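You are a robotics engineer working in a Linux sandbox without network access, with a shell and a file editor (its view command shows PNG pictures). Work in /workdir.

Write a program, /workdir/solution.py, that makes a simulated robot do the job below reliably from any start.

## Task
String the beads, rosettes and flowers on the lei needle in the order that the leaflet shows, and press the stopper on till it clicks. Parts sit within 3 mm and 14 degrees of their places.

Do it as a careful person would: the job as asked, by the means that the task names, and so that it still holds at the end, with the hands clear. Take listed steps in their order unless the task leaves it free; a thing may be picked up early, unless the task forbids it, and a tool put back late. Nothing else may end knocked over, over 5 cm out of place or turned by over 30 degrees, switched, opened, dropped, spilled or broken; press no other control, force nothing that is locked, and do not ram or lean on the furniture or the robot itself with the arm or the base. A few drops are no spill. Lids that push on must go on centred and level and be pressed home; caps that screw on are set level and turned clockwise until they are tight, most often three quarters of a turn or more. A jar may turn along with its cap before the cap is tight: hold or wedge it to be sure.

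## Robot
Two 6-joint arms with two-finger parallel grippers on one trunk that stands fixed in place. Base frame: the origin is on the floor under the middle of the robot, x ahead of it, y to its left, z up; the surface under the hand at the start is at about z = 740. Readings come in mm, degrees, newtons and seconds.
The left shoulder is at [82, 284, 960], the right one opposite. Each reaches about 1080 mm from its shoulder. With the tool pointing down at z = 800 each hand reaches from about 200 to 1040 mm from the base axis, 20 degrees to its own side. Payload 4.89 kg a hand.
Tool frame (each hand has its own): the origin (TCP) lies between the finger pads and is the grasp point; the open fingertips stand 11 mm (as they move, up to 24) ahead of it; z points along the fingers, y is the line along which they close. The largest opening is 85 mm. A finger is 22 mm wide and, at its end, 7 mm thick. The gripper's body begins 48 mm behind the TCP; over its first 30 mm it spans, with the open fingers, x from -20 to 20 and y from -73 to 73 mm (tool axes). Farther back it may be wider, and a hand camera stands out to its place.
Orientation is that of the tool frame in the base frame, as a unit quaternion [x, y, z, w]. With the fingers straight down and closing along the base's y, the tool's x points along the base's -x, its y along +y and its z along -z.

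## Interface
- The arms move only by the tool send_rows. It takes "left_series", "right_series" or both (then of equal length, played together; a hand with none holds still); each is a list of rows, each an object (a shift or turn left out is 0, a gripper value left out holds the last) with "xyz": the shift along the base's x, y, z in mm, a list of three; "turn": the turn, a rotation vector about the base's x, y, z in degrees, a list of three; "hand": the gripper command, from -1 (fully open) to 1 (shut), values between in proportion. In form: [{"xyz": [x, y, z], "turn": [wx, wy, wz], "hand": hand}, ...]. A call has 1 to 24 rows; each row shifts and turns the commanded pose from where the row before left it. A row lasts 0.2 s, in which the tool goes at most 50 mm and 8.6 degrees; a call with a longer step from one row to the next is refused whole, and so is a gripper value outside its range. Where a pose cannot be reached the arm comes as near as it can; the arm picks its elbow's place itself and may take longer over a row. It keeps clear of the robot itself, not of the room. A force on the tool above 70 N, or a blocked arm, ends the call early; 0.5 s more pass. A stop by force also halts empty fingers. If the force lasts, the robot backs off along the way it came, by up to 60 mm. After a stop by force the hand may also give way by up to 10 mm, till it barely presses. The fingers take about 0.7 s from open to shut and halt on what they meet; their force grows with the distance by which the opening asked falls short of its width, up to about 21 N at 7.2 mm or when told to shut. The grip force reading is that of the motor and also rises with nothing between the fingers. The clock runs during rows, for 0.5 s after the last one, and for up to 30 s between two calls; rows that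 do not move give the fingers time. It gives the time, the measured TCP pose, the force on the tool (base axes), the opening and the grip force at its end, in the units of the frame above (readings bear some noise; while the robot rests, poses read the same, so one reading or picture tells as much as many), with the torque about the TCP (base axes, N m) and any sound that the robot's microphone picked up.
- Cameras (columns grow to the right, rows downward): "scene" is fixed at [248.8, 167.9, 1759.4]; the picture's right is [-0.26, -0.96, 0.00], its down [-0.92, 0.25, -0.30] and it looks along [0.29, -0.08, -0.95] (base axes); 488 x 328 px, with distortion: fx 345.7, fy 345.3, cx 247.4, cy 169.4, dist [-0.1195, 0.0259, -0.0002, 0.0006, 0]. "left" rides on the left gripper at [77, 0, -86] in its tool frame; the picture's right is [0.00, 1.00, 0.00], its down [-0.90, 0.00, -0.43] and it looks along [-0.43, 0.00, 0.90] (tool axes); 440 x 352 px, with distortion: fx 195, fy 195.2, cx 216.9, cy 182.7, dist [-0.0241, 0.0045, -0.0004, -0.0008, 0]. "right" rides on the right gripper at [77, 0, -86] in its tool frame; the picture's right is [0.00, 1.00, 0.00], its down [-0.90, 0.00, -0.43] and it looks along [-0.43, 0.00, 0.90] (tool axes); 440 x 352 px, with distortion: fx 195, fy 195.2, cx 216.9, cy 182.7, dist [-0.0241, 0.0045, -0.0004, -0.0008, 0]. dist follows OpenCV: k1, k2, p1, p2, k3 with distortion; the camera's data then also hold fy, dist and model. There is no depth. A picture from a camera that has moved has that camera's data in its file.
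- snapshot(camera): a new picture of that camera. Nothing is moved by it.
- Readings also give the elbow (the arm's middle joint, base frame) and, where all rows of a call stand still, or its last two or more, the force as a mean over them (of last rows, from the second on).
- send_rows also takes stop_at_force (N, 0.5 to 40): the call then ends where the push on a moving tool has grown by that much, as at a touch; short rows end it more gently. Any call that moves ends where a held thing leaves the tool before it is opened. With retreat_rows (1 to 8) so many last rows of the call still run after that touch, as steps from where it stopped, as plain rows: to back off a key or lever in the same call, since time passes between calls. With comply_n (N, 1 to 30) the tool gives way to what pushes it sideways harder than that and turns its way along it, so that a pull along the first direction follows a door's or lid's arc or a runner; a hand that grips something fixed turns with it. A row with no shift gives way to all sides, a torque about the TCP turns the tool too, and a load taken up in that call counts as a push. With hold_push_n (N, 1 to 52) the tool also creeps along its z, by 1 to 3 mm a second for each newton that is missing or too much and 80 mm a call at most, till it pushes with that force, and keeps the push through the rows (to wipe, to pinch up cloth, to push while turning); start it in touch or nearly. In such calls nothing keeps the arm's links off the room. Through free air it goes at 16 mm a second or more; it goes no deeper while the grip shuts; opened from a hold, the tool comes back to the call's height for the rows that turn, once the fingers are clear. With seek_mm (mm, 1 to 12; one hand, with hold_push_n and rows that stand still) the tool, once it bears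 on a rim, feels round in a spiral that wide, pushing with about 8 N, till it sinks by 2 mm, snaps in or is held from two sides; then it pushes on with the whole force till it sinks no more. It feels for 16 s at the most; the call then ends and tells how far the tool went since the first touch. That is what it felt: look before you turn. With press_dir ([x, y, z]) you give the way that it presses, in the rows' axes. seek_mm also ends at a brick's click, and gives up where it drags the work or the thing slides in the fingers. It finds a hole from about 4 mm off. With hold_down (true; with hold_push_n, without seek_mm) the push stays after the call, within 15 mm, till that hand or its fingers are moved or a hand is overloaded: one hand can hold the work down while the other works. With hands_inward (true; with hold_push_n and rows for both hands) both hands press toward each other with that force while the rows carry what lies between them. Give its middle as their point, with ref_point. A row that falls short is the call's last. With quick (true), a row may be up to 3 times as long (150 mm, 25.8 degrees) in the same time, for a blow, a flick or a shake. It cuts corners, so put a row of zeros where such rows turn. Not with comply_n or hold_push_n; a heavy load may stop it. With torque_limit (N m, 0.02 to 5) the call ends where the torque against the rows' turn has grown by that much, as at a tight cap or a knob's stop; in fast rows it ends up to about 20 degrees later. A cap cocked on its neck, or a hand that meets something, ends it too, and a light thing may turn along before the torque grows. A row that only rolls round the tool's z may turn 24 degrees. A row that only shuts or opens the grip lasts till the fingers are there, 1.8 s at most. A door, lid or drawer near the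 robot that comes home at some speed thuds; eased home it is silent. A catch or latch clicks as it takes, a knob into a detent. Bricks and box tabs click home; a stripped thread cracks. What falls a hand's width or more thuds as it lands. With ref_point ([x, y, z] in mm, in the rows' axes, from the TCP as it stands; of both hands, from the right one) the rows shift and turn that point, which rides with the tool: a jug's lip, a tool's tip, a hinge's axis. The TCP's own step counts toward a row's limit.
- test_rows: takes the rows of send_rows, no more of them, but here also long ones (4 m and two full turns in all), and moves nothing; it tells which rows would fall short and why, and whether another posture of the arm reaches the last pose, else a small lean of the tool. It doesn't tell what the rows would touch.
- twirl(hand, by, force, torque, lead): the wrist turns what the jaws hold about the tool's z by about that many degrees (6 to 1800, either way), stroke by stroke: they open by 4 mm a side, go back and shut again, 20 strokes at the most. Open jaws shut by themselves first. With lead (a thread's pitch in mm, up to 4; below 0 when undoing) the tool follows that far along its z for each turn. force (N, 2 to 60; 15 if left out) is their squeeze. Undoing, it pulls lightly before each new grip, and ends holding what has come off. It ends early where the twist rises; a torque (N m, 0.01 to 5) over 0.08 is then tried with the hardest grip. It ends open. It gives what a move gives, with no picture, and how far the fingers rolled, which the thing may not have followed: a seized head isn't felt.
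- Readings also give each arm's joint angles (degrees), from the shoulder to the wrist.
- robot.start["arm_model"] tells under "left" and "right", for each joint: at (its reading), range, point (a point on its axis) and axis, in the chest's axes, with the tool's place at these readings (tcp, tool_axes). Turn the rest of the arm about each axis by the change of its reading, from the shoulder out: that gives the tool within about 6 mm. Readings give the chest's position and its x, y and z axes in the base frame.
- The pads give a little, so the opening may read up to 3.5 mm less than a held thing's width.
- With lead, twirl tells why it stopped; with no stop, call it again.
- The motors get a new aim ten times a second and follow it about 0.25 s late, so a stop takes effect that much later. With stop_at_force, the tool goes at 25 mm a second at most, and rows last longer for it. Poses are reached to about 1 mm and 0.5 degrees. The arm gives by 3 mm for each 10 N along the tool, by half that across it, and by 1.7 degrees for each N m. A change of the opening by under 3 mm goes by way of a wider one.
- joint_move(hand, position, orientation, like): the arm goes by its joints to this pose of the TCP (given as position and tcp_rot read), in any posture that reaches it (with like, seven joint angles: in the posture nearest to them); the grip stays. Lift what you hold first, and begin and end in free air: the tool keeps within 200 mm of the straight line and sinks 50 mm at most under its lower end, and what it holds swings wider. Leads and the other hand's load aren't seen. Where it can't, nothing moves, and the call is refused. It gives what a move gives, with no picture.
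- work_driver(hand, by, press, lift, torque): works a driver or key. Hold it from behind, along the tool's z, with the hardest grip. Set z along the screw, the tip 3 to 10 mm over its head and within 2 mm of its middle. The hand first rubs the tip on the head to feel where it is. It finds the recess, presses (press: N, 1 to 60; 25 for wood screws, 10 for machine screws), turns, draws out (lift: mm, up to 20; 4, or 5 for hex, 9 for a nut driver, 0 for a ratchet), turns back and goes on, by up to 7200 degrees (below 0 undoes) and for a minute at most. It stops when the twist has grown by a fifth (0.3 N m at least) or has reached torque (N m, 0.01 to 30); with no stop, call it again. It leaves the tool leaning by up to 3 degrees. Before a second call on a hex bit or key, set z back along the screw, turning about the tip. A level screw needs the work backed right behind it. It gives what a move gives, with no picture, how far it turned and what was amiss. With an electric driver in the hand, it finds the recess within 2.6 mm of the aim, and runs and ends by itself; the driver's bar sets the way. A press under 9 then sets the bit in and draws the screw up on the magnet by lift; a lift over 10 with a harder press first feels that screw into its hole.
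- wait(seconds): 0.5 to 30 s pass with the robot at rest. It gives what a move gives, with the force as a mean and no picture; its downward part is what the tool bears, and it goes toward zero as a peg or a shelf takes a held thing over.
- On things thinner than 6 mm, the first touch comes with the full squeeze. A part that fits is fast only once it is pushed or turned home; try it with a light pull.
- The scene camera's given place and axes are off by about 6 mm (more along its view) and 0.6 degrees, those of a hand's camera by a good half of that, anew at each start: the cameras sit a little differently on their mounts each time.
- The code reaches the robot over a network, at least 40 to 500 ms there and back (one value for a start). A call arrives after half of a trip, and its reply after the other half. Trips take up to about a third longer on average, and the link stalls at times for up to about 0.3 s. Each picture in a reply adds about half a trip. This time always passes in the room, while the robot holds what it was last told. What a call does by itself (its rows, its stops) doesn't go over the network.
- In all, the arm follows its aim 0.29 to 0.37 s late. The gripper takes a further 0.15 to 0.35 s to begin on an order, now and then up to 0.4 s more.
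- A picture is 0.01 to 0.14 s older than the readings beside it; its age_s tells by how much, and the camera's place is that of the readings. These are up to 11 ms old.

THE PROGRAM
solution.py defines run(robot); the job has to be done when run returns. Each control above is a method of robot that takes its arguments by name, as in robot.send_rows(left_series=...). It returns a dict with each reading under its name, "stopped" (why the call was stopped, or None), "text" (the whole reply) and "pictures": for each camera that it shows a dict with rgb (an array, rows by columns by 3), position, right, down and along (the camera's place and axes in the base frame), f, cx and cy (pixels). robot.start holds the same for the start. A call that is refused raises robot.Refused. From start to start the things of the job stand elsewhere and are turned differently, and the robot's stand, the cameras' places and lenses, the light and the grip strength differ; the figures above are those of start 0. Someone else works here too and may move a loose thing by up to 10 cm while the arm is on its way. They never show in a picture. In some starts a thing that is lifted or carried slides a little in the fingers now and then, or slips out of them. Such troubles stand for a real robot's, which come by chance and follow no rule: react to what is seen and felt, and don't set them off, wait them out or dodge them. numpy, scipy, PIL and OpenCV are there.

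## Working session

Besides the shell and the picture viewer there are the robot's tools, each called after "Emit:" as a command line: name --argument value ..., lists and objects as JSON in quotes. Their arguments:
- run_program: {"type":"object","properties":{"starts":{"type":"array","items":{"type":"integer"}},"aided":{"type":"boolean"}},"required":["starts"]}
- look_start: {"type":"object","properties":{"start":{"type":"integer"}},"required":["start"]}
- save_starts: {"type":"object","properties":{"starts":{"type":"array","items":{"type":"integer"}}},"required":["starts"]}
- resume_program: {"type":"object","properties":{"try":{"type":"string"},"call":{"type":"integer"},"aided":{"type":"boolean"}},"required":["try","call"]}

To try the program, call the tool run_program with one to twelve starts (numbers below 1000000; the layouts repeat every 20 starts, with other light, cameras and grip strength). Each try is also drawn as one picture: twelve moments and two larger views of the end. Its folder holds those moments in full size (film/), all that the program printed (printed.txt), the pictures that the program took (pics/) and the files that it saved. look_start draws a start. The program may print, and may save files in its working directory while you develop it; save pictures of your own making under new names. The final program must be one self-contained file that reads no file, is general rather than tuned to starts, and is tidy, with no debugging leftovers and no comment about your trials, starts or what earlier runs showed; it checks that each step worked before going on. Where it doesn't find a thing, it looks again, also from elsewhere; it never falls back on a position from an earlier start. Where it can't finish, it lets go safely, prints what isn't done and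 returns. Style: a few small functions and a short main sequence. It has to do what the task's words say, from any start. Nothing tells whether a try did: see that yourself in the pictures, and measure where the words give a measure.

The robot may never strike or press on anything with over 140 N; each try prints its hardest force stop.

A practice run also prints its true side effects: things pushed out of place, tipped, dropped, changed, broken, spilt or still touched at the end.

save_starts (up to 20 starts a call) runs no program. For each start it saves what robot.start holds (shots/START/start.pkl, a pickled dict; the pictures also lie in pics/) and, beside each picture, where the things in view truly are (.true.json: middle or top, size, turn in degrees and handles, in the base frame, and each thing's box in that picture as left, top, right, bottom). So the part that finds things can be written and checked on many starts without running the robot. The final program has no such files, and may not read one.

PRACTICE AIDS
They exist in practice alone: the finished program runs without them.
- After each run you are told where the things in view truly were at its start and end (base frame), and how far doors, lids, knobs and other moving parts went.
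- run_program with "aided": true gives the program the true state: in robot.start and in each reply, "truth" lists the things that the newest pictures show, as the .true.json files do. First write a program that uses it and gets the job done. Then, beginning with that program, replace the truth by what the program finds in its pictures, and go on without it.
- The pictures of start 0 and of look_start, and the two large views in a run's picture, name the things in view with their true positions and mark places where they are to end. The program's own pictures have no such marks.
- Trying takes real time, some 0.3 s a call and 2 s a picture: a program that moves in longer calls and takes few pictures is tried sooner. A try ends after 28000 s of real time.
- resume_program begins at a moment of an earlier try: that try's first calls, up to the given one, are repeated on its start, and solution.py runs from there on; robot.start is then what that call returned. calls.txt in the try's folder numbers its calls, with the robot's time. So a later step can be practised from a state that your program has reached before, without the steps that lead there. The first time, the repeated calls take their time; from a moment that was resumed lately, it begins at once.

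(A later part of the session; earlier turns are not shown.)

```bash
cd /workdir && sed -n 330,720p solution.py
```

```text
def contrast(view, picture, inner, outer, soft):
    step = view.sample(picture, inner) - view.sample(picture, outer)
    return step / (np.abs(step) + soft)


def agreement(view, kind, centres, turns, reach):
    """How well each pose explains the view: by its edge, its dark bore and a rosette's blue loops."""
    points, normals, weights = silhouette(kind, centres, turns, view.eye)
    edge = contrast(view, likeness(view, kind), points - reach * normals, points + reach * normals, 0.08)
    score = np.sum(edge * weights, 1) / np.sum(weights, 1)
    place = lambda local: centres[:, None] + local @ turns.transpose(0, 2, 1)
    if kind.bore:
        facing = np.sum(turns[:, :, 2] * unit(view.eye - centres), 1)
        mouth = np.sign(facing)[:, None, None] * turns[:, None, :, 2] * (kind.height / 2 - 0.5)
        light, by_chance = (view.matt, 0.35) if kind is GLASS else (view.light, 0.15)  # glints mimic a bore's rim
        dark = contrast(view, light, place(circle(4.0, 10)) + mouth, place(circle(1.3, 10)) + mouth, 0.25)
        score += 0.6 * np.clip(2 * np.abs(facing) - 0.4, 0, 1) * (dark.mean(1) - by_chance)
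    if kind is ROSETTE:
        score += 1.5 * contrast(view, view.hue[..., 1], place(loop_ends(0)), place(loop_ends(2.5)), 0.15).mean(1)
    return score


def fit(views, guess, shift, turn, finest=0.7):
    """The pose that best explains the views, sought within about this shift and turn of the guess."""
    centres, turns = guess.centre[None], Rotation.concatenate([guess.turn])
    for scale in 0.72 ** np.arange(15):
        parents = RANDOM.integers(len(centres), size=500 if scale > 0.5 else 200)
        noise = RANDOM.normal(size=(2, len(parents), 3)) * scale * 0.6
        centres = centres[parents] + noise[0] * shift
        turns = Rotation.from_rotvec(noise[1] * turn, degrees=True) * turns[parents]
        reach = np.clip(0.7 * scale * np.max(shift), finest, 0.5 * guess.kind.radius)
        scores = np.array([agreement(view, guess.kind, centres, turns.as_matrix(), reach) for view in views])
        best = np.argsort(-scores.sum(0))[:len(parents) // 10]
        centres, turns = centres[best], turns[best]
    return Thing(guess.kind, centres[0], turns[0], scores[:, best[0]])


def fit_part(views, guess, shift, turn):
    """Like fit; as a flat part looks much the same at several turns about its axis, it then tries them all."""
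    part = fit(views, guess, shift, turn)
    if not part.kind.flat:
        return part
    turns = part.turn * about_z(np.arange(0, part.kind.period, 1.5)[:, None])
    centres = np.tile(part.centre, (len(turns), 1))
    scores = sum(agreement(view, part.kind, centres, turns.as_matrix(), 1.0) for view in views)
    part.turn = turns[np.argmax(scores)]
    return fit(views, part, np.minimum(shift, 2), np.minimum(turn, 5))


def is_still_there(view, thing, within):
    again = fit([view], thing, (within, within, 0), (0, 0, 0))
    return again.score[0] > 0.25 and view.apart(again.centre, thing.centre) < within


# ---------------------------------------------------------------- arms

def hand_boxes(opening, shut_to=None, held=None):
    """Boxes (low corner, high corner) in the tool frame round the hand, its closing fingers and its load."""
    shut_to = opening if shut_to is None else shut_to
    tip, inner, outer = fingertip(shut_to), shut_to / 2, opening / 2
    finger = np.array([[(-11, inner, tip - 12), (11, outer + 7.5, tip)],
                       [(-11, inner, tip - 36), (11, outer + 15, tip - 12)]])
    boxes = [*finger, *np.sort(finger * (1, -1, 1), axis=1),
             [(-20, -min(outer + 34, 75), -40), (20, min(outer + 34, 75), tip - 36)],
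             [(-21, -74, -80), (21, 74, -35)],
             [(-45, -60, -170), (45, 60, -78)],
             [(-65, -65, -310), (65, 65, -170)],
             [(30, -24, -140), (112, 24, -70)]]
    if held:
        size = held.kind.extent * np.sqrt(np.abs(1 - held.axis ** 2)) + held.kind.height / 2 * np.abs(held.axis)
        boxes.append([held.centre - size, held.centre + size])
    return np.array(boxes)


def gaps(points, boxes):
    """The distance of each point from the nearest box; below 0 inside it."""
    beyond = np.maximum(boxes[:, :1] - points, points - boxes[:, 1:])
    return np.min(np.linalg.norm(np.maximum(beyond, 0), axis=2) + np.minimum(beyond.max(2), 0), axis=0)


def pose_with(local, at, yaw, pitch=0.0):
    """The pose (x, y, z, yaw, pitch) that puts this point of the tool frame at that place."""
    return np.r_[at - attitude(yaw, pitch).apply(local), yaw, pitch]


def shifted(pose, by):
    return pose + np.r_[by, 0, 0]


def backed_off(pose, by=32.0):
    return shifted(pose, -by * attitude(*pose[3:]).apply(UP))


def cut_short(reply):
    return bool(reply["stopped"]) or "out of reach" in reply["text"]


class Arm:
    """One arm: its readings, the pose that it was last told, its camera and what it holds."""

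    def __init__(self, robot, name):
        self.robot, self.name, self.side = robot, name, 1 if name == "left" else -1
        self.base = np.array([60.0, 420.0 * self.side, 960.0])
        self.reply, self.mount, self.cast = robot.start, np.zeros(6), np.array([0.0, 0.05])
        self.aim, self.opening, self.held, self.clicked = self.pose, 85.0, None, False

    @property
    def position(self):
        return np.array(self.reply[f"{self.name}_position"], float)

    @property
    def turn(self):
        return Rotation.from_quat(self.reply[f"{self.name}_tcp_rot"])

    @property
    def width(self):
        return self.reply[f"{self.name}_grip_width"]

    @property
    def load(self):
        return -self.reply[f"{self.name}_contact_force"][2]

    @property
    def pose(self):
        _, across, fingers = self.turn.as_matrix().T
        yaw = np.degrees(np.arctan2(-across[0], across[1]))
        return np.r_[self.position, yaw, np.degrees(np.arctan2(fingers @ heading(yaw), -fingers[2]))]

    def reach_left(self, pose):
        """How much farther the arm could stretch or fold in this pose."""
        fingers = attitude(*pose[3:]).apply(UP)
        wrist = pose[:3] - 242 * fingers - self.base
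        link = 100 * unit(np.array([-fingers[2], fingers[:2] @ unit(wrist[:2])]))
        span = np.hypot(np.sqrt(max(wrist[:2] @ wrist[:2] - 131 ** 2, 0)) - link[0], wrist[2] - link[1])
        return min(814 - span, span - 140)

    def rows_to(self, pose, step=45.0):
        change = pose - self.aim
        count = int(np.ceil(max(np.linalg.norm(change[:3]) / step, np.linalg.norm(change[3:]) / 8.4, 0.1)))
        turns = [attitude(*between[3:]) for between in np.linspace(self.aim, pose, count + 1)]
        self.aim = pose
        return [{"xyz": (change[:3] / count).tolist(), "turn": (after * before.inv()).as_rotvec(degrees=True).tolist()}
                for before, after in zip(turns, turns[1:])]

    def hand_row(self, opening):
        self.opening = min(opening, 85.0)
        return {"hand": 1 - 2 * self.opening / 85}

    def send(self, rows, **options):
        """Plays the rows; False if the arm was stopped or fell short."""
        for first in range(0, len(rows), 24):
            self.reply = self.robot.send_rows(**{f"{self.name}_series": rows[first:first + 24]}, **options)
            self.clicked |= bool(re.search(r"heard:.*\bsnap\b", self.reply["text"]))
            if cut_short(self.reply):
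                self.aim = self.pose
            if self.held and self.width < 6:
                kind, self.held = self.held.kind, None
                self.grip(30.0)
                raise Trouble(f"the {kind.name} has slipped out of the fingers")
            if cut_short(self.reply):
                return False
        return True

    def move(self, pose, step=45.0, **options):
        return self.send(self.rows_to(pose, step) + [{}], **options)

    def grip(self, opening):
        self.send([self.hand_row(opening), {}])

    def release(self):
        self.held = None
        self.grip(self.width + 12)

    def trim(self, within):
        """Takes out what the readings still show of a miss."""
        for _ in range(4):
            miss = self.aim[:3] - self.position
            twist = (attitude(*self.aim[3:]) * self.turn.inv()).as_rotvec(degrees=True)
            if np.linalg.norm(miss[:2]) < within and abs(miss[2]) < 1 and np.linalg.norm(twist) < 1:
                return
            self.send([{"xyz": np.clip(miss, -20, 20).tolist(), "turn": np.clip(twist, -4, 4).tolist()}, {}])

    def look(self):
        return View(self.robot.snapshot(camera=self.name)["pictures"][self.name], self.mount, self.width, self.cast)

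    def to_base(self, thing):
        return Thing(thing.kind, self.position + self.turn.apply(thing.centre), self.turn * thing.turn)

    def to_tool(self, thing):
        return Thing(thing.kind, self.turn.inv().apply(thing.centre - self.position), self.turn.inv() * thing.turn)


def move_both(left, right, poses):
    """Moves both arms at once with open hands."""
    series = [left.rows_to(poses[0]), right.rows_to(poses[1])]
    count = max(map(len, series)) + 1
    for arm, rows in zip((left, right), series):
        rows[0].update(arm.hand_row(85.0))
        rows += [{}] * (count - len(rows))
    for first in range(0, count, 24):
        left.reply = right.reply = left.robot.send_rows(left_series=series[0][first:first + 24],
                                                        right_series=series[1][first:first + 24])
        if cut_short(left.reply):
            left.aim, right.aim = left.pose, right.pose
            return


# ---------------------------------------------------------------- the bench

STRAND = [(GLASS, 0), (ROSETTE, -90), (PURPLE, -90), (PEARL, 0), (ROSETTE, -45), (BLUE, -45),
          (GLASS, 0), (ROSETTE, 0), (PINK, 0), (PEARL, 0), (ROSETTE, 45), (PURPLE, 45),
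          (GLASS, 0), (STOPPER, 0)]  # the leaflet's order from the bottom up, each with its yaw on the mat
COLLAR, TIP = 29.0, 156.0  # the needle's free length begins and ends so far above the table
HIGH_LOOKS = [(10, 170, 280, 0, 25), (60, 170, 210, 0, 0), (70, 330, 210, 0, -5),
              (-50, 330, 210, 20, -25), (-70, 200, 220, 0, -15)]  # poses of the left hand from the mat
LOW_LOOKS = [(-10, 230, 130, -50, -20), (-40, 290, 140, -85, 10), (-40, 250, 150, -20, 20), (-30, 200, 130, 60, 0)]
LATTICE = np.array(list(product((0, 0.5, 1), repeat=3)))


class Bench:
    """The table as the hand cameras show it, and the ways across it."""

    def __init__(self, robot):
        self.arms = [Arm(robot, "left"), Arm(robot, "right")]
        self.table, self.middle, self.stand, self.mat, self.leaflet = 740.0, None, None, None, None
        self.plates, self.loose, self.strung = [], [], []
        self.false_spots, self.failed_grips = [], []

    @property
    def tip(self):
        return at_height(self.stand.centre, self.table + TIP)

    @property
    def stack_top(self):
        return self.table + COLLAR + sum(kind.height for kind in self.strung)

    @property
    def highest_flat(self):
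        """The highest flat part on the needle as it is to lie, if there is one."""
        level = self.stack_top
        for kind, yaw in reversed(STRAND[:len(self.strung)]):
            level -= kind.height
            if kind.flat:
                kind = kind if kind is ROSETTE else replace(kind, bore=False)  # a bead may hide a flower's bore
                return Thing(kind, at_height(self.tip, level + kind.height / 2), about_z(self.mat.yaw + yaw))
        return None

    def look_with_both(self, poses, origin, attempt=0):
        """Each arm's views from these poses, mirrored for the right one; each attempt stands elsewhere."""
        views, origin = [[], []], origin + (-45 * (attempt % 3), 0, 25 * (attempt % 2))
        for pose in poses:
            move_both(*self.arms, [shifted(np.multiply(pose, (1, side, 1, side, 1)), origin) for side in (1, -1)])
            for arm, own in zip(self.arms, views):
                own.append(arm.look())
        return views

    def find_mat(self):
        ground = grid(np.array([700.0, 0.0, self.table]), 400, 500, 5)
        for pose in ((520, 200, 310, 0, 0), (440, 330, 380, 0, 10), (600, 150, 330, 0, -10)):
            green = [(view.sample(view.hue, ground)[..., 0] < -0.25) & (view.sample(view.unhidden, ground) > 0.99)
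                     for view in sum(self.look_with_both([pose], self.table * UP), [])]
            cover = cv2.blur(np.float32(np.any(green, axis=0)), (25, 51))
            if cover.max() > 0.55:
                return ground[cover > 0.95 * cover.max()].mean(0)
        raise Trouble("the needle stand's mat is not in sight")

    def first_look(self, attempt):
        """Finds the kit, each camera's mount and colour cast, the table's height and all the parts."""
        self.middle, levels = self.find_mat(), []
        views = self.look_with_both(LOW_LOOKS + HIGH_LOOKS, self.middle, attempt)
        for arm, own in zip(self.arms, views):
            felt = grid(self.middle + (0, 203 * arm.side, 10), 100, 100, 5)
            arm.mount, level = calibrate(own, at_height(felt.mean((0, 1)), self.table))
            arm.cast = np.nanmedian(median_over(own, felt, lambda view: view.sample(view.hue, felt)), (0, 1))
            levels.append(level)
            for view in own:
                view.cast = arm.cast
        self.table = self.middle[2] = np.mean(levels)
        self.find_furnishings(views[0][len(LOW_LOOKS):] + views[1][len(LOW_LOOKS):])
        self.find_loose(sum(views, []))

    def look_again(self, attempt):
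        views = sum(self.look_with_both(HIGH_LOOKS, self.middle, attempt), [])
        self.find_furnishings(views)
        self.find_loose(views)

    def find_stand(self, views):
        """Places the stand by the rim of its foot, wherever it is near the mat."""
        places = grid(self.middle + 11 * UP, 160, 200, 5).reshape(-1, 3)
        level = np.tile(np.eye(3), (len(places), 1, 1))
        guess = places[np.argmax(sum(agreement(view, DISC, places, level, 4) for view in views))]
        stand = fit(views, Thing(DISC, guess), (6, 6, 0), (0, 0, 0))
        if np.sort(stand.score)[-2] < 0.25:
            raise Trouble("the needle stand is not in sight")
        self.stand = stand

    def find_plate(self, views, kind, offset):
        """The best of several fits of the mat or a board, which lies about so far from the middle."""
        fits = [fit(views, Thing(kind, self.middle + offset), (far, far, 0), (0, 0, 30), 2) for far in (40, 110, 110)]
        return max(fits, key=lambda plate: plate.score.sum())

    def find_furnishings(self, views):
        """Places the stand, and the leaflet, the mat and the boards with their half sizes."""
        self.find_stand(views)
        leaning = Thing(PAPER, self.middle + (252, 0, 134), Rotation.from_euler("y", -60, degrees=True))
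        self.leaflet = fit(views, leaning, (30, 150, 0), (0, 0, 8), 2)
        self.mat = self.find_plate(views, MAT, 3 * UP)
        self.plates = [(self.leaflet, (158, 216, 3)), (self.mat, (125, 60, 0))]
        self.plates += [(self.find_plate(views, FELT, (0, aside, 10)), (126, 128.5, 0)) for aside in (203, -203)]
        if np.sort(self.mat.score)[-2] < 0.3:
            raise Trouble("the mat's edges are not in sight")

    def find_loose(self, views):
        """Places the pegs and as many parts of each kind as are still to be strung."""
        self.loose, wanted = [], [kind for kind, _ in STRAND[len(self.strung):]] + 14 * [PEG]
        for kind in dict.fromkeys(wanted):
            found = [thing for thing in spots(views, kind, self.middle) if self.plausible(thing)]
            found.sort(key=lambda thing: sum(distance(thing.centre, place) < 15 for place in self.false_spots))
            self.loose += found[:wanted.count(kind)]

    def plausible(self, thing):
        """Whether a spot is clear enough, and neither a print on the leaflet nor on the needle."""
        _, along, out = self.leaflet.turn.inv().apply(at_height(thing.centre, self.table) - self.leaflet.centre)
        printed = out < 2 and abs(along) < 215 - 0.6 * out
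        clear = thing.score > (0.04 if thing.kind is PEG else 0.02)
        return clear and not printed and distance(thing.centre[:2], self.tip[:2]) > 25

    def obstacles(self):
        """Balls (x, y, z, radius) that stand for the needle, its stand and load, loose things and plates' edges."""
        foot = at_height(self.tip, self.table)
        balls = [(*foot + z * UP, 7) for z in np.arange(20, TIP + 1, 4)]
        balls += [(*foot + point + 12 * UP, 4) for point in np.vstack([circle(39, 36), circle(28, 18), circle(15, 9)])]
        balls += [(*at_height(foot + point, z), 5) for point in circle(25, 16)
                  for z in np.arange(self.stack_top, self.table + COLLAR + 14, -9)]
        balls += [(*thing.centre, thing.kind.extent) for thing in self.loose]
        balls += [(*plate.centre + point, 0) for plate, (x, y, _) in self.plates
                  for point in plate.turn.apply(rectangle(x, y))]
        return np.array(balls)

    def room(self, arm, boxes):
        """A function that tells how far a pose keeps these boxes from everything, and from the end of the reach."""
        balls = self.obstacles()
        skin = (boxes[:, :1] + LATTICE * (boxes[:, 1:] - boxes[:, :1])).reshape(-1, 3)

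        def room_at(pose):
            turn = attitude(*pose[3:]).as_matrix()
            points = pose[:3] + skin @ turn.T
            free = [arm.reach_left(pose), points[:, 2].min() - self.table,
                    np.min(gaps((balls[:, :3] - pose[:3]) @ turn, boxes) - balls[:, 3])]
            for plate, (x, y, z) in self.plates:
                slab = np.array([[(-x, -y, -80), (x, y, z)]])
                free.append(gaps((points - plate.centre) @ plate.turn.as_matrix(), slab).min())
            return min(free)
        return room_at

    def go(self, arm, goal, opening=None):
        """Takes the hand to the goal by the lowest way that is free."""
        opening = arm.opening if opening is None else opening
        room = self.room(arm, hand_boxes(max(opening, arm.width), arm.width if arm.held else 0, arm.held))
        ends = [(end[:3], room(end)) for end in (arm.aim, goal)]

        def lifted(pose, height, back):
            return shifted(pose, max(height - pose[2], 0) * UP + back * unit(at_height(arm.base - pose[:3], 0)))

        def shortfall(route):
            legs = [np.linspace(a, b, 2 + int(distance(a, b) / 12)) for a, b in zip([arm.aim] + route, route)]
            return max(min(10, *(free + 0.15 * distance(pose[:3], end) for end, free in ends)) - room(pose)
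                       for pose in np.vstack(legs))

        routes = [[goal]] + [[lifted(arm.aim, height, back), lifted(goal, height, back), goal]
                             for height in self.table + np.array([100, 205, 250]) for back in (0, 30, 70)]
        route = next((route for route in routes if shortfall(route) < 1), None) or min(routes, key=shortfall)
        rows = [row for pose in route for row in arm.rows_to(pose, 30.0 if arm.held else 45.0) + [{}]]
        rows[0].update(arm.hand_row(opening))
        if not arm.send(rows):
            raise Trouble(f"the {arm.name} hand was held up on its way")

    def park(self, arm):
        goal = np.array([self.middle[0] - 110, 400 * arm.side, self.table + 230, -45 * arm.side, 0])
        if distance(goal, arm.aim) > 20:
            self.go(arm, goal)

    def arm_for(self, thing):
        """The arm that best reaches both the thing and the needle; the other one makes way."""
        over_needle = np.r_[self.tip + 44 * UP, 0, 0]
        other, arm = sorted(self.arms,
                            key=lambda arm: min(arm.reach_left(over_needle), 20) - distance(thing.centre, arm.base))
        self.park(other)
        return arm
```

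```bash
cd /workdir && sed -n 720,1120p solution.py
```

```text
# ---------------------------------------------------------------- fetching a part

PITCHES = np.arange(-60, 31, 5)
PITCHED = np.array([attitude(0, pitch).as_matrix() for pitch in PITCHES])
ON_EDGE = Rotation.from_euler("x", 90, degrees=True)
SLANT = 25  # at this pitch the needle passes beside the gripper's body, so a part can be taken right down


def tilt(kind, axis):
    """The angle by which a part with this axis is off standing; only the stopper has a right way up."""
    return np.degrees(np.arccos(np.clip(axis[..., 2] if kind is STOPPER else np.abs(axis[..., 2]), -1, 1)))


def righting(kind, axis):
    """The pitch that best stands up a part with this axis in the tool frame, and how awkward that is."""
    cost = tilt(kind, PITCHED @ axis) + 0.2 * np.abs(PITCHES)
    return PITCHES[np.argmin(cost)], cost.min()


def viewpoints(bench, arm, point):
    """Free poses from which the hand's camera sees the point, each from as new a side as is handy."""
    room, balls = bench.room(arm, hand_boxes(85, 0)), bench.obstacles()
    offsets, options, taken = balls[:, :3] - point, [], []
    for yaw, pitch, ahead, aside in product(range(-120, 121, 30), (0, 20, 40), (0.03, 0.42), (0, 0.56, -0.56)):
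        sight = np.array([-ahead, aside, 1])
        back = -attitude(yaw, pitch).apply(unit(sight))
        along = offsets @ back
        clear = (np.linalg.norm(offsets - along[:, None] * back, axis=1) - balls[:, 3])[along > 14].min(initial=12)
        for depth in (130, 155, 190, 240):
            if room(pose := pose_with(CAMERA + depth * sight, point, yaw, pitch)) > 10:
                options.append((0.6 * depth + 0.25 * abs(yaw) + 0.8 * pitch - 8 * clear, pose, back))
                break

    def cost(option):
        alike = [max(55 - np.degrees(np.arccos(min(option[2] @ back, 1))), 0) for back in taken]
        return option[0] + 0.2 * abs(option[1][3] - arm.aim[3]) + 0.04 * np.sum(np.square(alike))

    while options:
        options.sort(key=cost)
        _, pose, back = options.pop(0)
        taken.append(back)
        yield pose
    raise Trouble("there is no way to look closely at a part")


def best_tilted(bench, views, standing):
    """The best fit of the part as it may lean or lie or, being flat, stand on its edge."""
    kind = standing.kind
    fits = [fit_part(views, standing, (3, 3, 3), 25 if kind.flat else 150) for _ in range(3)]
    if kind.flat:
        centre, on_edge = at_height(standing.centre, bench.table + 5 + kind.width / 2), ON_EDGE * about_z(kind.narrow)
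        fits += [fit(views, Thing(kind, centre, about_z(yaw) * on_edge), (20, 20, 6), (0, 0, 40))
                 for yaw in (0, 45, 90, 135)]
    return max(fits, key=lambda part: part.score.sum())


def three_views(bench, arm, poses):
    for pose in islice(poses, 3):
        bench.go(arm, pose, 85.0)
        yield arm.look()


def inspect(bench, arm, guess):
    """Looks closely at a part from three sides, or six if it does not stand, and gives its pose."""
    poses, kind, views = viewpoints(bench, arm, guess.centre), guess.kind, []
    for _ in range(2):
        views += three_views(bench, arm, poses)
        standing = fit_part(views, Thing(kind, guess.centre), (6, 6, 9), (0, 0, 120 * kind.flat))
        part = best_tilted(bench, views, standing)
        if part.score.mean() < standing.score.mean() + 0.035 or tilt(kind, part.axis) < 10 - 3 * kind.flat:
            part = standing
            break
    if np.median(part.score) < (0.7 if kind is ROSETTE else 0.28):
        bench.false_spots.append(guess.centre)
        raise Trouble(f"the {kind.name} is not where it was")
    return part


def grip_options(bench, part):
    """Ways to grip the part, handiest first: how awkward each is, the part's width across it, and the pose."""
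    kind, options = part.kind, []
    yaws = [(yaw, 2 * kind.extent if kind.flat else kind.width) for yaw in np.arange(-135, 136, 7.5)]
    if kind.flat and tilt(kind, part.axis) < 50:
        yaws += [(wrap(part.yaw + angle), kind.width) for angle in range(kind.narrow, 360, kind.period)]
    failed = [yaw for place, yaw in bench.failed_grips if distance(place, part.centre) < 12]
    for (yaw, width), pitch in product(yaws, (0, 10, -10, SLANT, -25, -40)):
        cost = 0.06 * abs(yaw) + 0.5 * abs(pitch) + 70 * (width != kind.width) + 999 * (abs(yaw) > 140)
        cost += sum(50 for other in failed if abs(other - yaw) < 30)
        standing_pitch, deepest = 0, 4.5 + 0.05 * abs(pitch) * kind.flat
        if tilt(kind, part.axis) > 1:
            standing_pitch, awkward = righting(kind, attitude(yaw, pitch).inv().apply(part.axis))
            cost += (1 + 2 * kind.flat) * awkward
        elif kind.flat and pitch == SLANT and bench.tip[2] - bench.stack_top > 80:
            cost -= 45
        for aside, depth in product((0, 3, -3, 6, -6), np.arange(deepest, 1.4, -0.75 if kind.flat else -1.5)):
            off_centre = (1.5 + 5 * kind.flat) * abs(aside) + 5 * (deepest - depth)
            fall = -aside * np.sin(np.radians(standing_pitch))  # when it is set down, as a finger lands first
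            options.append((cost + off_centre + 3 * fall, width, (aside, 0, fingertip(width) - depth), yaw, pitch))
    for cost, width, local, yaw, pitch in sorted(options):
        yield cost, width, pose_with(local, part.centre, yaw, pitch)


def choose_grip(bench, arm, part):
    """The handiest free pose in which to close the fingers on the part, and the part's width there."""
    best, least, rooms = None, np.inf, {}
    for cost, width, pose in grip_options(bench, part):
        if cost >= least:
            break
        if width not in rooms:
            boxes = hand_boxes(width + 12, width)
            rooms[width] = bench.room(arm, boxes), bench.room(arm, boxes + [(-3, -3, 0), (3, 3, 0)])
        room, spare_room = rooms[width]
        cost += 40 * max(1 - room(pose), 0)
        if cost < least and room(pose) > -2:
            cost += 5 * max(1 - spare_room(pose), 0) + 10 * max(4 - room(backed_off(pose)), 0)
            if cost < least:
                best, least = (pose, width), cost
    if best is None:
        raise Trouble(f"the fingers have no room at the {part.kind.name}")
    return best


def take_up(arm, part):
    """Shuts the fingers on the part and lifts it a little; lets go if it has flipped or brings something along."""
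    arm.grip(0.0)
    if arm.width > 0.7 * part.kind.width:
        arm.held = arm.to_tool(part)
        arm.held.centre[1] = 0
        arm.move(shifted(arm.aim, 14 * UP), 5)
        if arm.load < 2.3:
            return
        arm.move(shifted(arm.aim, -13 * UP), 5)
    arm.release()
    raise Trouble(f"the {part.kind.name} does not come away cleanly")


def pick(bench, arm, part):
    """Grips the part and lifts it; True if it is held so that it can be threaded."""
    kind, (pose, width) = part.kind, choose_grip(bench, arm, part)
    bench.go(arm, backed_off(pose), width + 12)
    arm.move(backed_off(pose, 14), 10)
    arm.trim(0.8)
    if not is_still_there(arm.look(), part, 3):
        raise Trouble(f"the {kind.name} has moved")
    bench.failed_grips.append((part.centre, pose[3]))
    if not arm.move(pose, 3, stop_at_force=4):
        if distance(arm.position, pose[:3]) > 3:
            raise Trouble(f"the fingers met something beside the {kind.name}")
        arm.move(backed_off(arm.aim, 2))
    elif kind.flat:
        arm.trim(1.2)
    take_up(arm, part)
    arm.move(shifted(backed_off(pose), 8 * UP), 12)
    bench.failed_grips.pop()
    if kind.flat and part.centre[2] > bench.table + 18:
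        bench.loose.append(Thing(PEG, at_height(part.centre, bench.table + 14)))
    return tilt(kind, part.axis) < 1 and width == kind.width and abs(arm.width - width) < 3


def set_down(bench, arm):
    """Stands the held part, as upright as the wrist allows, on a free place of the table."""
    held, balls = arm.held, bench.obstacles()[:, :3]
    pitch, awkward = righting(held.kind, held.axis)
    yaw = 90 * arm.side * (pitch < -20 or awkward > 30)  # what cannot be stood up at least comes to lie another way
    room = bench.room(arm, hand_boxes(arm.width + 12, arm.width, held))
    near_side = np.array([bench.middle[0] - 215, 0.5 * bench.middle[1] + 110 * arm.side, bench.table])

    def freedom(place):
        return min(distance(balls, place).min(), 90) + room(pose_with(held.centre, place + 80 * UP, yaw, pitch))

    place = max(grid(near_side, 30, 90, 30).reshape(-1, 3), key=freedom)
    pose = pose_with(held.centre, place + (held.kind.height / 2 - 3) * UP, yaw, pitch)
    bench.go(arm, shifted(pose, 45 * UP))
    arm.move(shifted(pose, 20 * UP), 5, stop_at_force=4)
    if not arm.move(pose, 1.2, stop_at_force=2.5):
        arm.move(shifted(arm.aim, 0.7 * UP))
    bench.loose.insert(0, Thing(held.kind, place + held.kind.height / 2 * UP))
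    arm.release()
    arm.move(shifted(arm.aim, 45 * UP), 15)


def fetch(bench, kind):
    """Gets a part of this kind into a hand, upright; one that lies badly is first stood on a free place."""
    for _ in range(5):
        guess = next((thing for thing in bench.loose if thing.kind is kind), None)
        if guess is None:
            raise Trouble(f"no {kind.name} is in sight")
        arm = bench.arm_for(guess)
        part = inspect(bench, arm, guess)
        bench.loose = [thing for thing in bench.loose
                       if thing is not guess and distance(thing.centre[:2], part.centre[:2]) > 8]
        if pick(bench, arm, part):
            return arm
        set_down(bench, arm)
    raise Trouble(f"the {kind.name} does not stand up")


# ---------------------------------------------------------------- threading

POKES = [*np.zeros((2, 3)), *about_z(30).apply(circle(1.5, 6)), *circle(2.7, 6)]  # places round the tip to try


def over_needle(bench, arm, gap, yaw, pitch, offset=(0, 0, 0)):
    """The pose in which the held part's underside is so far above the needle's tip."""
    centre = bench.tip + about_z(yaw).apply(offset) + (arm.held.kind.height / 2 + gap) * UP
    return pose_with(arm.held.centre, centre, yaw, pitch)


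def approach_needle(bench, arm, yaw, pitch):
    """Measures the stand from both sides, brings the held part over the tip and gives the view from there."""
    sides = [over_needle(bench, arm, 22, yaw, 0, (25, aside, 0)) for aside in (45, -45)]
    expected, views = bench.tip, []
    for pose in sorted(sides, key=lambda pose: distance(pose, arm.aim)):
        while arm.reach_left(pose) < 5:
            pose = shifted(pose, 5 * unit(at_height(arm.base - pose[:3], 0)))
        bench.go(arm, pose)
        views.append(arm.look())
    bench.find_stand(views)
    if distance(bench.tip, expected) < 12:
        bench.go(arm, over_needle(bench, arm, 16, yaw, pitch))
        if is_still_there(view := arm.look(), bench.stand, 4):
            return view
    raise Trouble("the needle stand has moved")


def held_as_seen(arm, view):
    """The held part, moved to where the view shows it if it has clearly slid along the finger pads."""
    held = arm.to_base(arm.held)
    places = held.centre + np.arange(-12, 12.1, 0.25)[:, None] * heading(arm.pose[3])
    scores = agreement(view, held.kind, places, np.tile(held.turn.as_matrix(), (len(places), 1, 1)), 0.9)
    seen = Thing(held.kind, places[np.argmax(scores)], held.turn, scores.max())
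    slide = view.apart(seen.centre, held.centre) if seen.score > 0.35 else 0
    if (held.kind.flat and seen.score < 0.25) or slide > 6.5 or abs(arm.width - held.kind.width) > 3:
        raise Trouble(f"the {held.kind.name} has shifted too far in the fingers")
    return arm.to_tool(seen) if slide > 2.2 else arm.held


def set_on_needle(bench, arm, part_yaw):
    """Feels the held part's hole onto the tip, with the part turned as it is to lie."""
    kind, yaw, pitch = arm.held.kind, -5.0 * arm.side, righting(arm.held.kind, arm.held.axis)[0]
    if kind.flat:
        yaw += wrap(arm.pose[3] + part_yaw - arm.to_base(arm.held).yaw - yaw, kind.period)
    held_as_seen(arm, approach_needle(bench, arm, yaw, pitch))
    depth = 6 if kind is STOPPER else 13
    for poke in POKES:
        if arm.move(over_needle(bench, arm, 6, yaw, pitch, poke), 3, stop_at_force=3.5):
            arm.trim(0.4)
            if arm.move(over_needle(bench, arm, -depth, yaw, pitch, poke), 1, stop_at_force=3.5):
                return
        higher = bench.tip[2] + kind.height / 2 - arm.to_base(arm.held).centre[2]  # as the touch tells
        if abs(higher) > 2:
            arm.held.centre += arm.turn.apply(np.clip(higher, -7, 7) * UP, inverse=True)
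        arm.move(np.r_[at_height(arm.aim, over_needle(bench, arm, 10, yaw, pitch)[2]), arm.aim[3:]], 5)
        arm.held = held_as_seen(arm, arm.look())
    raise Trouble(f"the {kind.name} does not go onto the needle")


def depth_left(bench, arm):
    """How far the hand may sink before the part or a finger nears the stack, or the tip nears the gripper's body."""
    held, fingers = arm.to_base(arm.held), arm.turn.apply(UP)
    corners = arm.position + arm.turn.apply([(x, 0, fingertip(arm.width)) for x in (11, -11)])
    under_fingers = bench.stack_top - GLASS.height * (held.kind is ROSETTE)  # round a rosette they pass the bead
    tip_room = (74 if arm.aim[4] > SLANT - 3 else 36) + (bench.tip - arm.position) @ fingers
    return min(held.centre[2] - held.kind.height / 2 - bench.stack_top - 1.5,
               corners[:, 2].min() - under_fingers - 3, tip_room / -fingers[2])


def look_down_needle(bench, arm):
    bench.go(arm, np.r_[bench.tip + 44 * UP, arm.aim[3], 0])
    return arm.look()


def lies_on_top(bench, arm, kind):
    """Whether, seen from above, this part hides what lay uppermost on the needle."""
    view, level = look_down_needle(bench, arm), bench.stack_top + (13 if kind is STOPPER else -1)
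    hue = np.median(view.sample(view.hue, at_height(bench.tip, level) + circle(5.0)[None])[0], axis=0) - view.cast
    if kind is STOPPER:  # strong light bleaches it, but nothing else there is at all yellow
        return hue[1] < -0.3 or any(each.clicked for each in bench.arms)
    return distance(hue, kind.hue) < distance(hue, (bench.strung[-1] if bench.strung else BRASS).hue)


def leave_needle(bench, arm):
    arm.move(np.r_[at_height(arm.aim, max(arm.aim[2], bench.tip[2] + 44)), arm.aim[3:]], 20)


def thread(bench, arm, part_yaw):
    """Takes the held part down the needle as far as the hand can go, lets go and checks the result."""
    kind = arm.held.kind
    set_on_needle(bench, arm, part_yaw)
    if kind is STOPPER:
        arm.move(shifted(arm.aim, -10 * UP), 0.6, stop_at_force=20)
    else:
        arm.move(shifted(arm.aim, -depth_left(bench, arm) * UP), 5, stop_at_force=6)
    arm.release()
    leave_needle(bench, arm)
    if not lies_on_top(bench, arm, kind):
        raise Trouble(f"the {kind.name} does not show on the needle")


def yaw_miss(bench, arm, wanted, within):
    """How far the part on the needle is turned from its place, or 0 if that is little; in doubt it looks closely."""
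    def miss_in(views):
        miss = wrap(fit_part(views, wanted, (2, 2, 0), (0, 0, 25)).yaw - wanted.yaw, wanted.kind.period)
        return miss * (abs(miss) > within)

    if not miss_in([look_down_needle(bench, arm)]):
        return 0
    return miss_in(list(three_views(bench, arm, viewpoints(bench, arm, wanted.centre))))


def straighten(bench, attempt):
    """Checks the yaw of the highest flat part, which a bead can change by landing on it; turns it if it is off."""
    arm, wanted = min(bench.arms, key=lambda arm: distance(arm.position, bench.tip)), bench.highest_flat
    if wanted is None or not (off := yaw_miss(bench, arm, wanted, 8 + 2 * attempt)):
        return
    kind = wanted.kind
    hand_yaw = wrap(wanted.yaw + kind.narrow + 5 * arm.side, kind.period) - 5 * arm.side
    local = (0, 0, fingertip(kind.width) - (8 if kind is ROSETTE else -5.5))  # a flower has no room under it
    pose = pose_with(local, wanted.centre, hand_yaw + off, 35)
    bench.go(arm, np.r_[at_height(pose, bench.tip[2] + 44), pose[3:]], kind.width + 12)
    if arm.move(shifted(pose, 12 * UP), 5, stop_at_force=4):
        arm.trim(0.6)
        if not arm.move(pose, 2, stop_at_force=3):
            arm.move(backed_off(arm.aim, 2))
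        arm.grip(0.0)
        arm.move(shifted(arm.aim, 3 * UP))  # or it would drag the part below round with it
        arm.move(arm.aim + pose_with(local, wanted.centre, hand_yaw, 35) - pose)
        arm.release()
    leave_needle(bench, arm)
    raise Trouble(f"the {kind.name} lay {abs(off):.0f} degrees off its place")


def press_home(bench, attempt):
    """Unless the stopper has clicked, grips it from another side, which sets it straight, and presses again."""
    if any(arm.clicked for arm in bench.arms):
        return
    arm = bench.arm_for(bench.stand)
    pose = pose_with((fingertip(STOPPER.width) - 6) * UP, bench.tip, -90 * arm.side * (1 - attempt % 2))
    bench.go(arm, backed_off(pose, 22), STOPPER.width + 12)
    arm.trim(0.5)
    if arm.move(pose, 3, stop_at_force=4):
        arm.grip(0.0)
        arm.move(shifted(pose, -(8 + 2 * attempt) * UP), 0.6, stop_at_force=22 + 4 * attempt)
        arm.release()
    leave_needle(bench, arm)
    if not arm.clicked:
        raise Trouble("the stopper has not clicked")


# ---------------------------------------------------------------- the job

def clear_hands(bench):
    """Backs the hands off, sets down what they hold and parks them."""
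    for arm in bench.arms:
        if distance(arm.position[:2], bench.tip[:2]) < 20:
            leave_needle(bench, arm)
        elif arm.position[2] < bench.table + 50:
            arm.move(backed_off(arm.aim), 10)
        if arm.held:
            set_down(bench, arm)
        bench.park(arm)


def add_to_strand(bench, kind, yaw, attempt):
    """Gets one part onto the needle; after a mishap, begins with a fresh look at everything."""
    if attempt:
        clear_hands(bench)
        bench.look_again(attempt - 1)
        if lies_on_top(bench, bench.arm_for(bench.stand), kind):
            return
    thread(bench, fetch(bench, kind), bench.mat.yaw + yaw)


def persist(tries, step, *arguments):
    """Repeats a step until it works; the step is told the number of the attempt."""
    for attempt in range(tries - 1):
        try:
            return step(*arguments, attempt)
        except Trouble as trouble:
            print(f"Trying again: {trouble}.")
    return step(*arguments, tries - 1)


def run(robot):
    bench = Bench(robot)
    try:
        persist(3, bench.first_look)
        for kind, yaw in STRAND:
            persist(8, add_to_strand, bench, kind, yaw)
            bench.strung.append(kind)
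            if kind is not STOPPER:
                persist(4, straighten, bench)
        persist(3, press_home, bench)
    except (Trouble, robot.Refused) as trouble:
        print(f"Not done: {trouble}; {len(bench.strung)} of {len(STRAND)} parts are on the needle.")
    try:
        if bench.stand:
            persist(3, lambda attempt: clear_hands(bench))
    except (Trouble, robot.Refused) as trouble:
        print(f"The hands are not parked: {trouble}.")
```

```bash
cd /workdir && cat runs/029_start85/printed.txt; sed -n 222,245p runs/029_start85/calls.txt | cut -c1-260
```

```text
Trying again: the left hand was held up on its way.
Trying again: the left hand was held up on its way.
Trying again: the left hand was held up on its way.
Trying again: the left hand was held up on its way.
Trying again: the stopper has moved.
222 406.0 s send_rows
223 406.3 s snapshot
224 409.8 s send_rows
225 412.3 s send_rows
226 412.5 s snapshot
227 414.7 s send_rows
228 415.0 s snapshot
229 417.9 s send_rows
230 418.2 s snapshot
231 421.2 s send_rows
232 421.6 s snapshot
233 426.0 s send_rows
234 426.3 s snapshot
235 429.5 s send_rows
236 431.6 s send_rows
237 434.3 s send_rows
238 434.6 s snapshot
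239 435.0 s snapshot
240 436.9 s send_rows
241 437.2 s snapshot
242 437.6 s snapshot
243 439.7 s send_rows
244 440.0 s snapshot
245 440.4 s snapshot
```

```bash
cd /workdir && cat tmp/seq.py; cat dev/debug.py; cat build.sh; ls runs/029_start85 | head; sed -n 195,335p runs/029_start85/calls.txt | tr '\n' ';' | sed 's/send_rows/R/g; s/snapshot/S/g'
```

```text
from ld import *
import json,glob,sys
run,a,b=sys.argv[1],int(sys.argv[2]),int(sys.argv[3])
snaps=[l.split() for l in open(f'../runs/{run}/calls.txt') if 'snapshot' in l]
fs=[f for f in sorted(glob.glob(f'../runs/{run}/pics/*.png')) if '/000_' not in f]
ims=[]
for f,c in zip(fs,snaps):
    if a<=int(c[0])<=b:
        im=cv2.imread(f)[...,::-1].copy(); j=json.load(open(f[:-3]+'json'))
        cv2.putText(im,f"{c[0]} {c[1]}s {f.split('_')[-1][0]} {np.round(j['position']).astype(int)}",(3,16),0,.55,(255,255,0),2); ims.append(im)
print(len(fs),len(snaps),len(ims)); save('o',tile(ims,int(sys.argv[4]) if len(sys.argv)>4 else 4))


# ================================================================ practice only
import pickle, time, traceback, functools, builtins, sys
np.set_printoptions(precision=2, suppress=True, linewidth=200)
_LOG = open('log.txt', 'w'); _S = {'n': 0, 'clock': 0, 'pic': 0, 'truth': None, 'depth': 0, 'in': None, 'fits': []}; _PICS = []; _EV = []
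def log(*a):
    _LOG.write(f"[{_S['n']:4d} {_S['clock']:6.1f}] " + ' ' * _S['depth'] + ' '.join(str(x) for x in a) + '\n'); _LOG.flush()
def print(*a): log('PRINT', *a); builtins.print(f"[{_S['n']}]", *a)
def _show(x):
    if isinstance(x, Thing): return f"<{x.kind.name} {x.centre} ax{x.axis} yaw{x.yaw:.0f} s{np.round(x.score, 2)}>"
    if isinstance(x, Kind): return x.name
    if isinstance(x, Arm): return x.name
    if isinstance(x, (Bench, View)) or callable(x): return ''
    if isinstance(x, (list, tuple)): return '[' + ','.join(_show(y) for y in x) + ']' if not (x and isinstance(x[0], View)) else 'pics' + str([v.picture.get('id') for v in x])
    return str(x)
def _true(t):
    word = {'purple': 'flower', 'blue': 'flower', 'pink': 'flower', 'needle': 'stand'}.get(t.kind.name.split()[0], t.kind.name.split()[0])
    c = [u for u in (_S['truth'] or []) if word in u['name'] and ('board' in u['name']) == (word == 'board')]
    if not c: return ''
    u = min(c, key=lambda u: np.linalg.norm(np.array(u['centre']) - t.centre))
    return f"TRUE err{t.centre - u['centre']} yaw{u.get('yaw')} tilt{u.get('tilt')}"
class _Robot:
    def __init__(s, r): s.r = r; s.start = r.start; s.Refused = r.Refused
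    def snapshot(s, camera):
        r = s.r.snapshot(camera=camera); _S['n'] += 1; p = r['pictures'][camera]; p['id'] = len(_PICS); p['call'] = _S['n']; _PICS.append(p)
        if 'truth' in r: _S['truth'] = p['truth'] = r['truth']
        return r
    def __getattr__(s, name):
        def call(**k):
            r = getattr(s.r, name)(**k); _S['n'] += 1; _S['clock'] = r.get('clock', _S['clock'])
            hands = [h for h in ('left', 'right') if h + '_series' in k]
            o = {a: b for a, b in k.items() if 'series' not in a}
            if len(hands) == 1:
                h = hands[0]
                log('   >', h[0], len(k[h + '_series']), o or '', np.array(r[h + '_position']), 'F', np.array(r[h + '_contact_force']), 'w', r[h + '_grip_width'], r[h + '_grip_force'],
                    'STOP ' + str(r['stopped'])[:60] if r['stopped'] else '', *[l[:150] for l in r['text'].split('\n') if 'heard' in l or 'reach' in l])
            elif r['stopped'] or 'reach' in r['text']: log('   > both', r['stopped'], *[l[:150] for l in r['text'].split('\n') if 'reach' in l])
            return r
        return call
def _wrap(f, name):
    @functools.wraps(f)
    def g(*a, **k):
        quiet = name in ('fit', 'needle_line', 'choose_grip', 'calibrate')
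        if not quiet: log(name, *[_show(x) for x in a])
        _S['depth'] += 1; was = _S['in']
        if not quiet: _S['in'] = name
        try: r = f(*a, **k)
        finally: _S['depth'] -= 1; _S['in'] = was
        if name == 'fit': _S['fits'] = (_S['fits'] if np.ndim(a[1].score) or tilt(a[1].kind, a[1].axis) > 1 else []) + [(_show(a[0]), r.score.mean())]
        if name == 'fit' and _S['in'] != 'inspect': log('fit', _show(a[0]), _show(r), 'd', r.centre - a[1].centre, _true(r))
        elif name == 'fit': pass
        elif name == 'inspect': log('=inspect', _S['fits'][-1][0], _show(r), _true(r), 'gain', round(max(f[1] for f in _S['fits'][1:]) - _S['fits'][0][1], 3))
        elif name in ('pick',): log('=held', _show([x for x in a if isinstance(x, Arm)][0].held))
        elif name == 'find_loose': log('=stock', a[0].table, *[_show(t) for t in a[0].loose if t.kind is not PEG], sum(t.kind is PEG for t in a[0].loose))
        elif r is not None and not isinstance(r, Arm): log('=' + name, _show(r))
        if name == 'calibrate': _EV.append(r)
        return r
    return g
for _n in 'fit needle_line calibrate inspect choose_grip pick set_down fetch approach_needle held_as_seen set_on_needle thread lies_on_top straighten press_home clear_hands'.split():
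    if _n in globals(): globals()[_n] = _wrap(globals()[_n], _n)
Bench.find_loose = _wrap(Bench.find_loose, 'find_loose')
_init = Bench.__init__
def _binit(s, r): _init(s, r); _S['bench'] = s
Bench.__init__ = _binit
_run = run
def run(robot):
    t = time.process_time()
    try: _run(_Robot(robot))
    except Exception: log(traceback.format_exc()); builtins.print(traceback.format_exc()[-900:])
    b = _S['bench']; log('cpu', time.process_time() - t, 'rss', __import__('resource').getrusage(0).ru_maxrss // 1024)
    pickle.dump({'pics': _PICS, 'mount': {a.name: a.mount for a in b.arms}, 'cast': {a.name: a.cast for a in b.arms}}, open('pics.pkl', 'wb'))
#!/bin/sh
cd /workdir; cat dev/base.py dev/see.py > dev/lib.py
[ -f dev/act.py ] && cat dev/act.py >> dev/lib.py
[ "$1" = lib ] || cat dev/lib.py $1 > solution.py
calls.txt
film
film.png
pics
printed.txt
solution.py
195 357.1 s R;196 357.4 s S;197 360.3 s R;198 360.6 s S;199 364.8 s R;200 366.3 s R;201 366.5 s S;202 368.8 s R;203 371.2 s R;204 372.9 s R;205 374.5 s R;206 377.1 s R;207 377.4 s S;208 380.1 s R;209 380.4 s S;210 383.7 s R;211 383.9 s S;212 386.1 s R;213 387.4 s R;214 388.8 s R;215 390.0 s R;216 394.9 s R;217 398.4 s R;218 400.3 s R;219 402.5 s R;220 404.2 s R;221 404.4 s S;222 406.0 s R;223 406.3 s S;224 409.8 s R;225 412.3 s R;226 412.5 s S;227 414.7 s R;228 415.0 s S;229 417.9 s R;230 418.2 s S;231 421.2 s R;232 421.6 s S;233 426.0 s R;234 426.3 s S;235 429.5 s R;236 431.6 s R;237 434.3 s R;238 434.6 s S;239 435.0 s S;240 436.9 s R;241 437.2 s S;242 437.6 s S;243 439.7 s R;244 440.0 s S;245 440.4 s S;246 442.4 s R;247 442.7 s S;248 443.1 s S;249 444.9 s R;250 445.3 s S;251 445.7 s S;252 460.6 s R;253 462.7 s R;254 463.0 s S;255 466.6 s R;256 466.9 s S;257 468.9 s R;258 469.2 s S;259 472.0 s R;260 472.3 s S;261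 475.2 s R;262 475.5 s S;263 479.9 s R;264 480.2 s S;265 483.5 s R;266 485.6 s R;267 488.1 s R;268 488.4 s S;269 488.8 s S;270 490.6 s R;271 490.9 s S;272 491.3 s S;273 493.4 s R;274 493.7 s S;275 494.1 s S;276 496.1 s R;277 496.4 s S;278 496.9 s S;279 498.8 s R;280 499.0 s S;281 499.5 s S;282 514.4 s R;283 516.7 s R;284 517.0 s S;285 520.6 s R;286 520.9 s S;287 522.9 s R;288 523.2 s S;289 526.1 s R;290 526.4 s S;291 529.2 s R;292 529.5 s S;293 534.0 s R;294 534.3 s S;295 537.5 s R;296 539.6 s R;297 542.1 s R;298 542.4 s S;299 542.9 s S;300 544.7 s R;301 544.9 s S;302 545.4 s S;303 547.5 s R;304 547.8 s S;305 548.2 s S;306 550.3 s R;307 550.6 s S;308 551.0 s S;309 552.9 s R;310 553.2 s S;311 553.6 s S;312 568.5 s R;313 570.9 s R;314 571.1 s S;315 574.9 s R;316 575.1 s S;317 577.2 s R;318 577.4 s S;319 580.3 s R;320 580.5 s S;321 583.4 s R;322 583.7 s S;323 588.2 s R;324 588.5 s S;325 591.7 s R;326 593.9 s R;327 596.5 s R;328 596.9 s S;329 597.3 s S;330 599.1 s R;331 599.4 s S;332 599.9 s S;333 601.9 s R;334 602.2 s S;335 602.6 s S;
```

```bash
cd /workdir/tmp && python seq.py 029_start85 215 240 && echo ok
```

```text
230 230 9
ok
```

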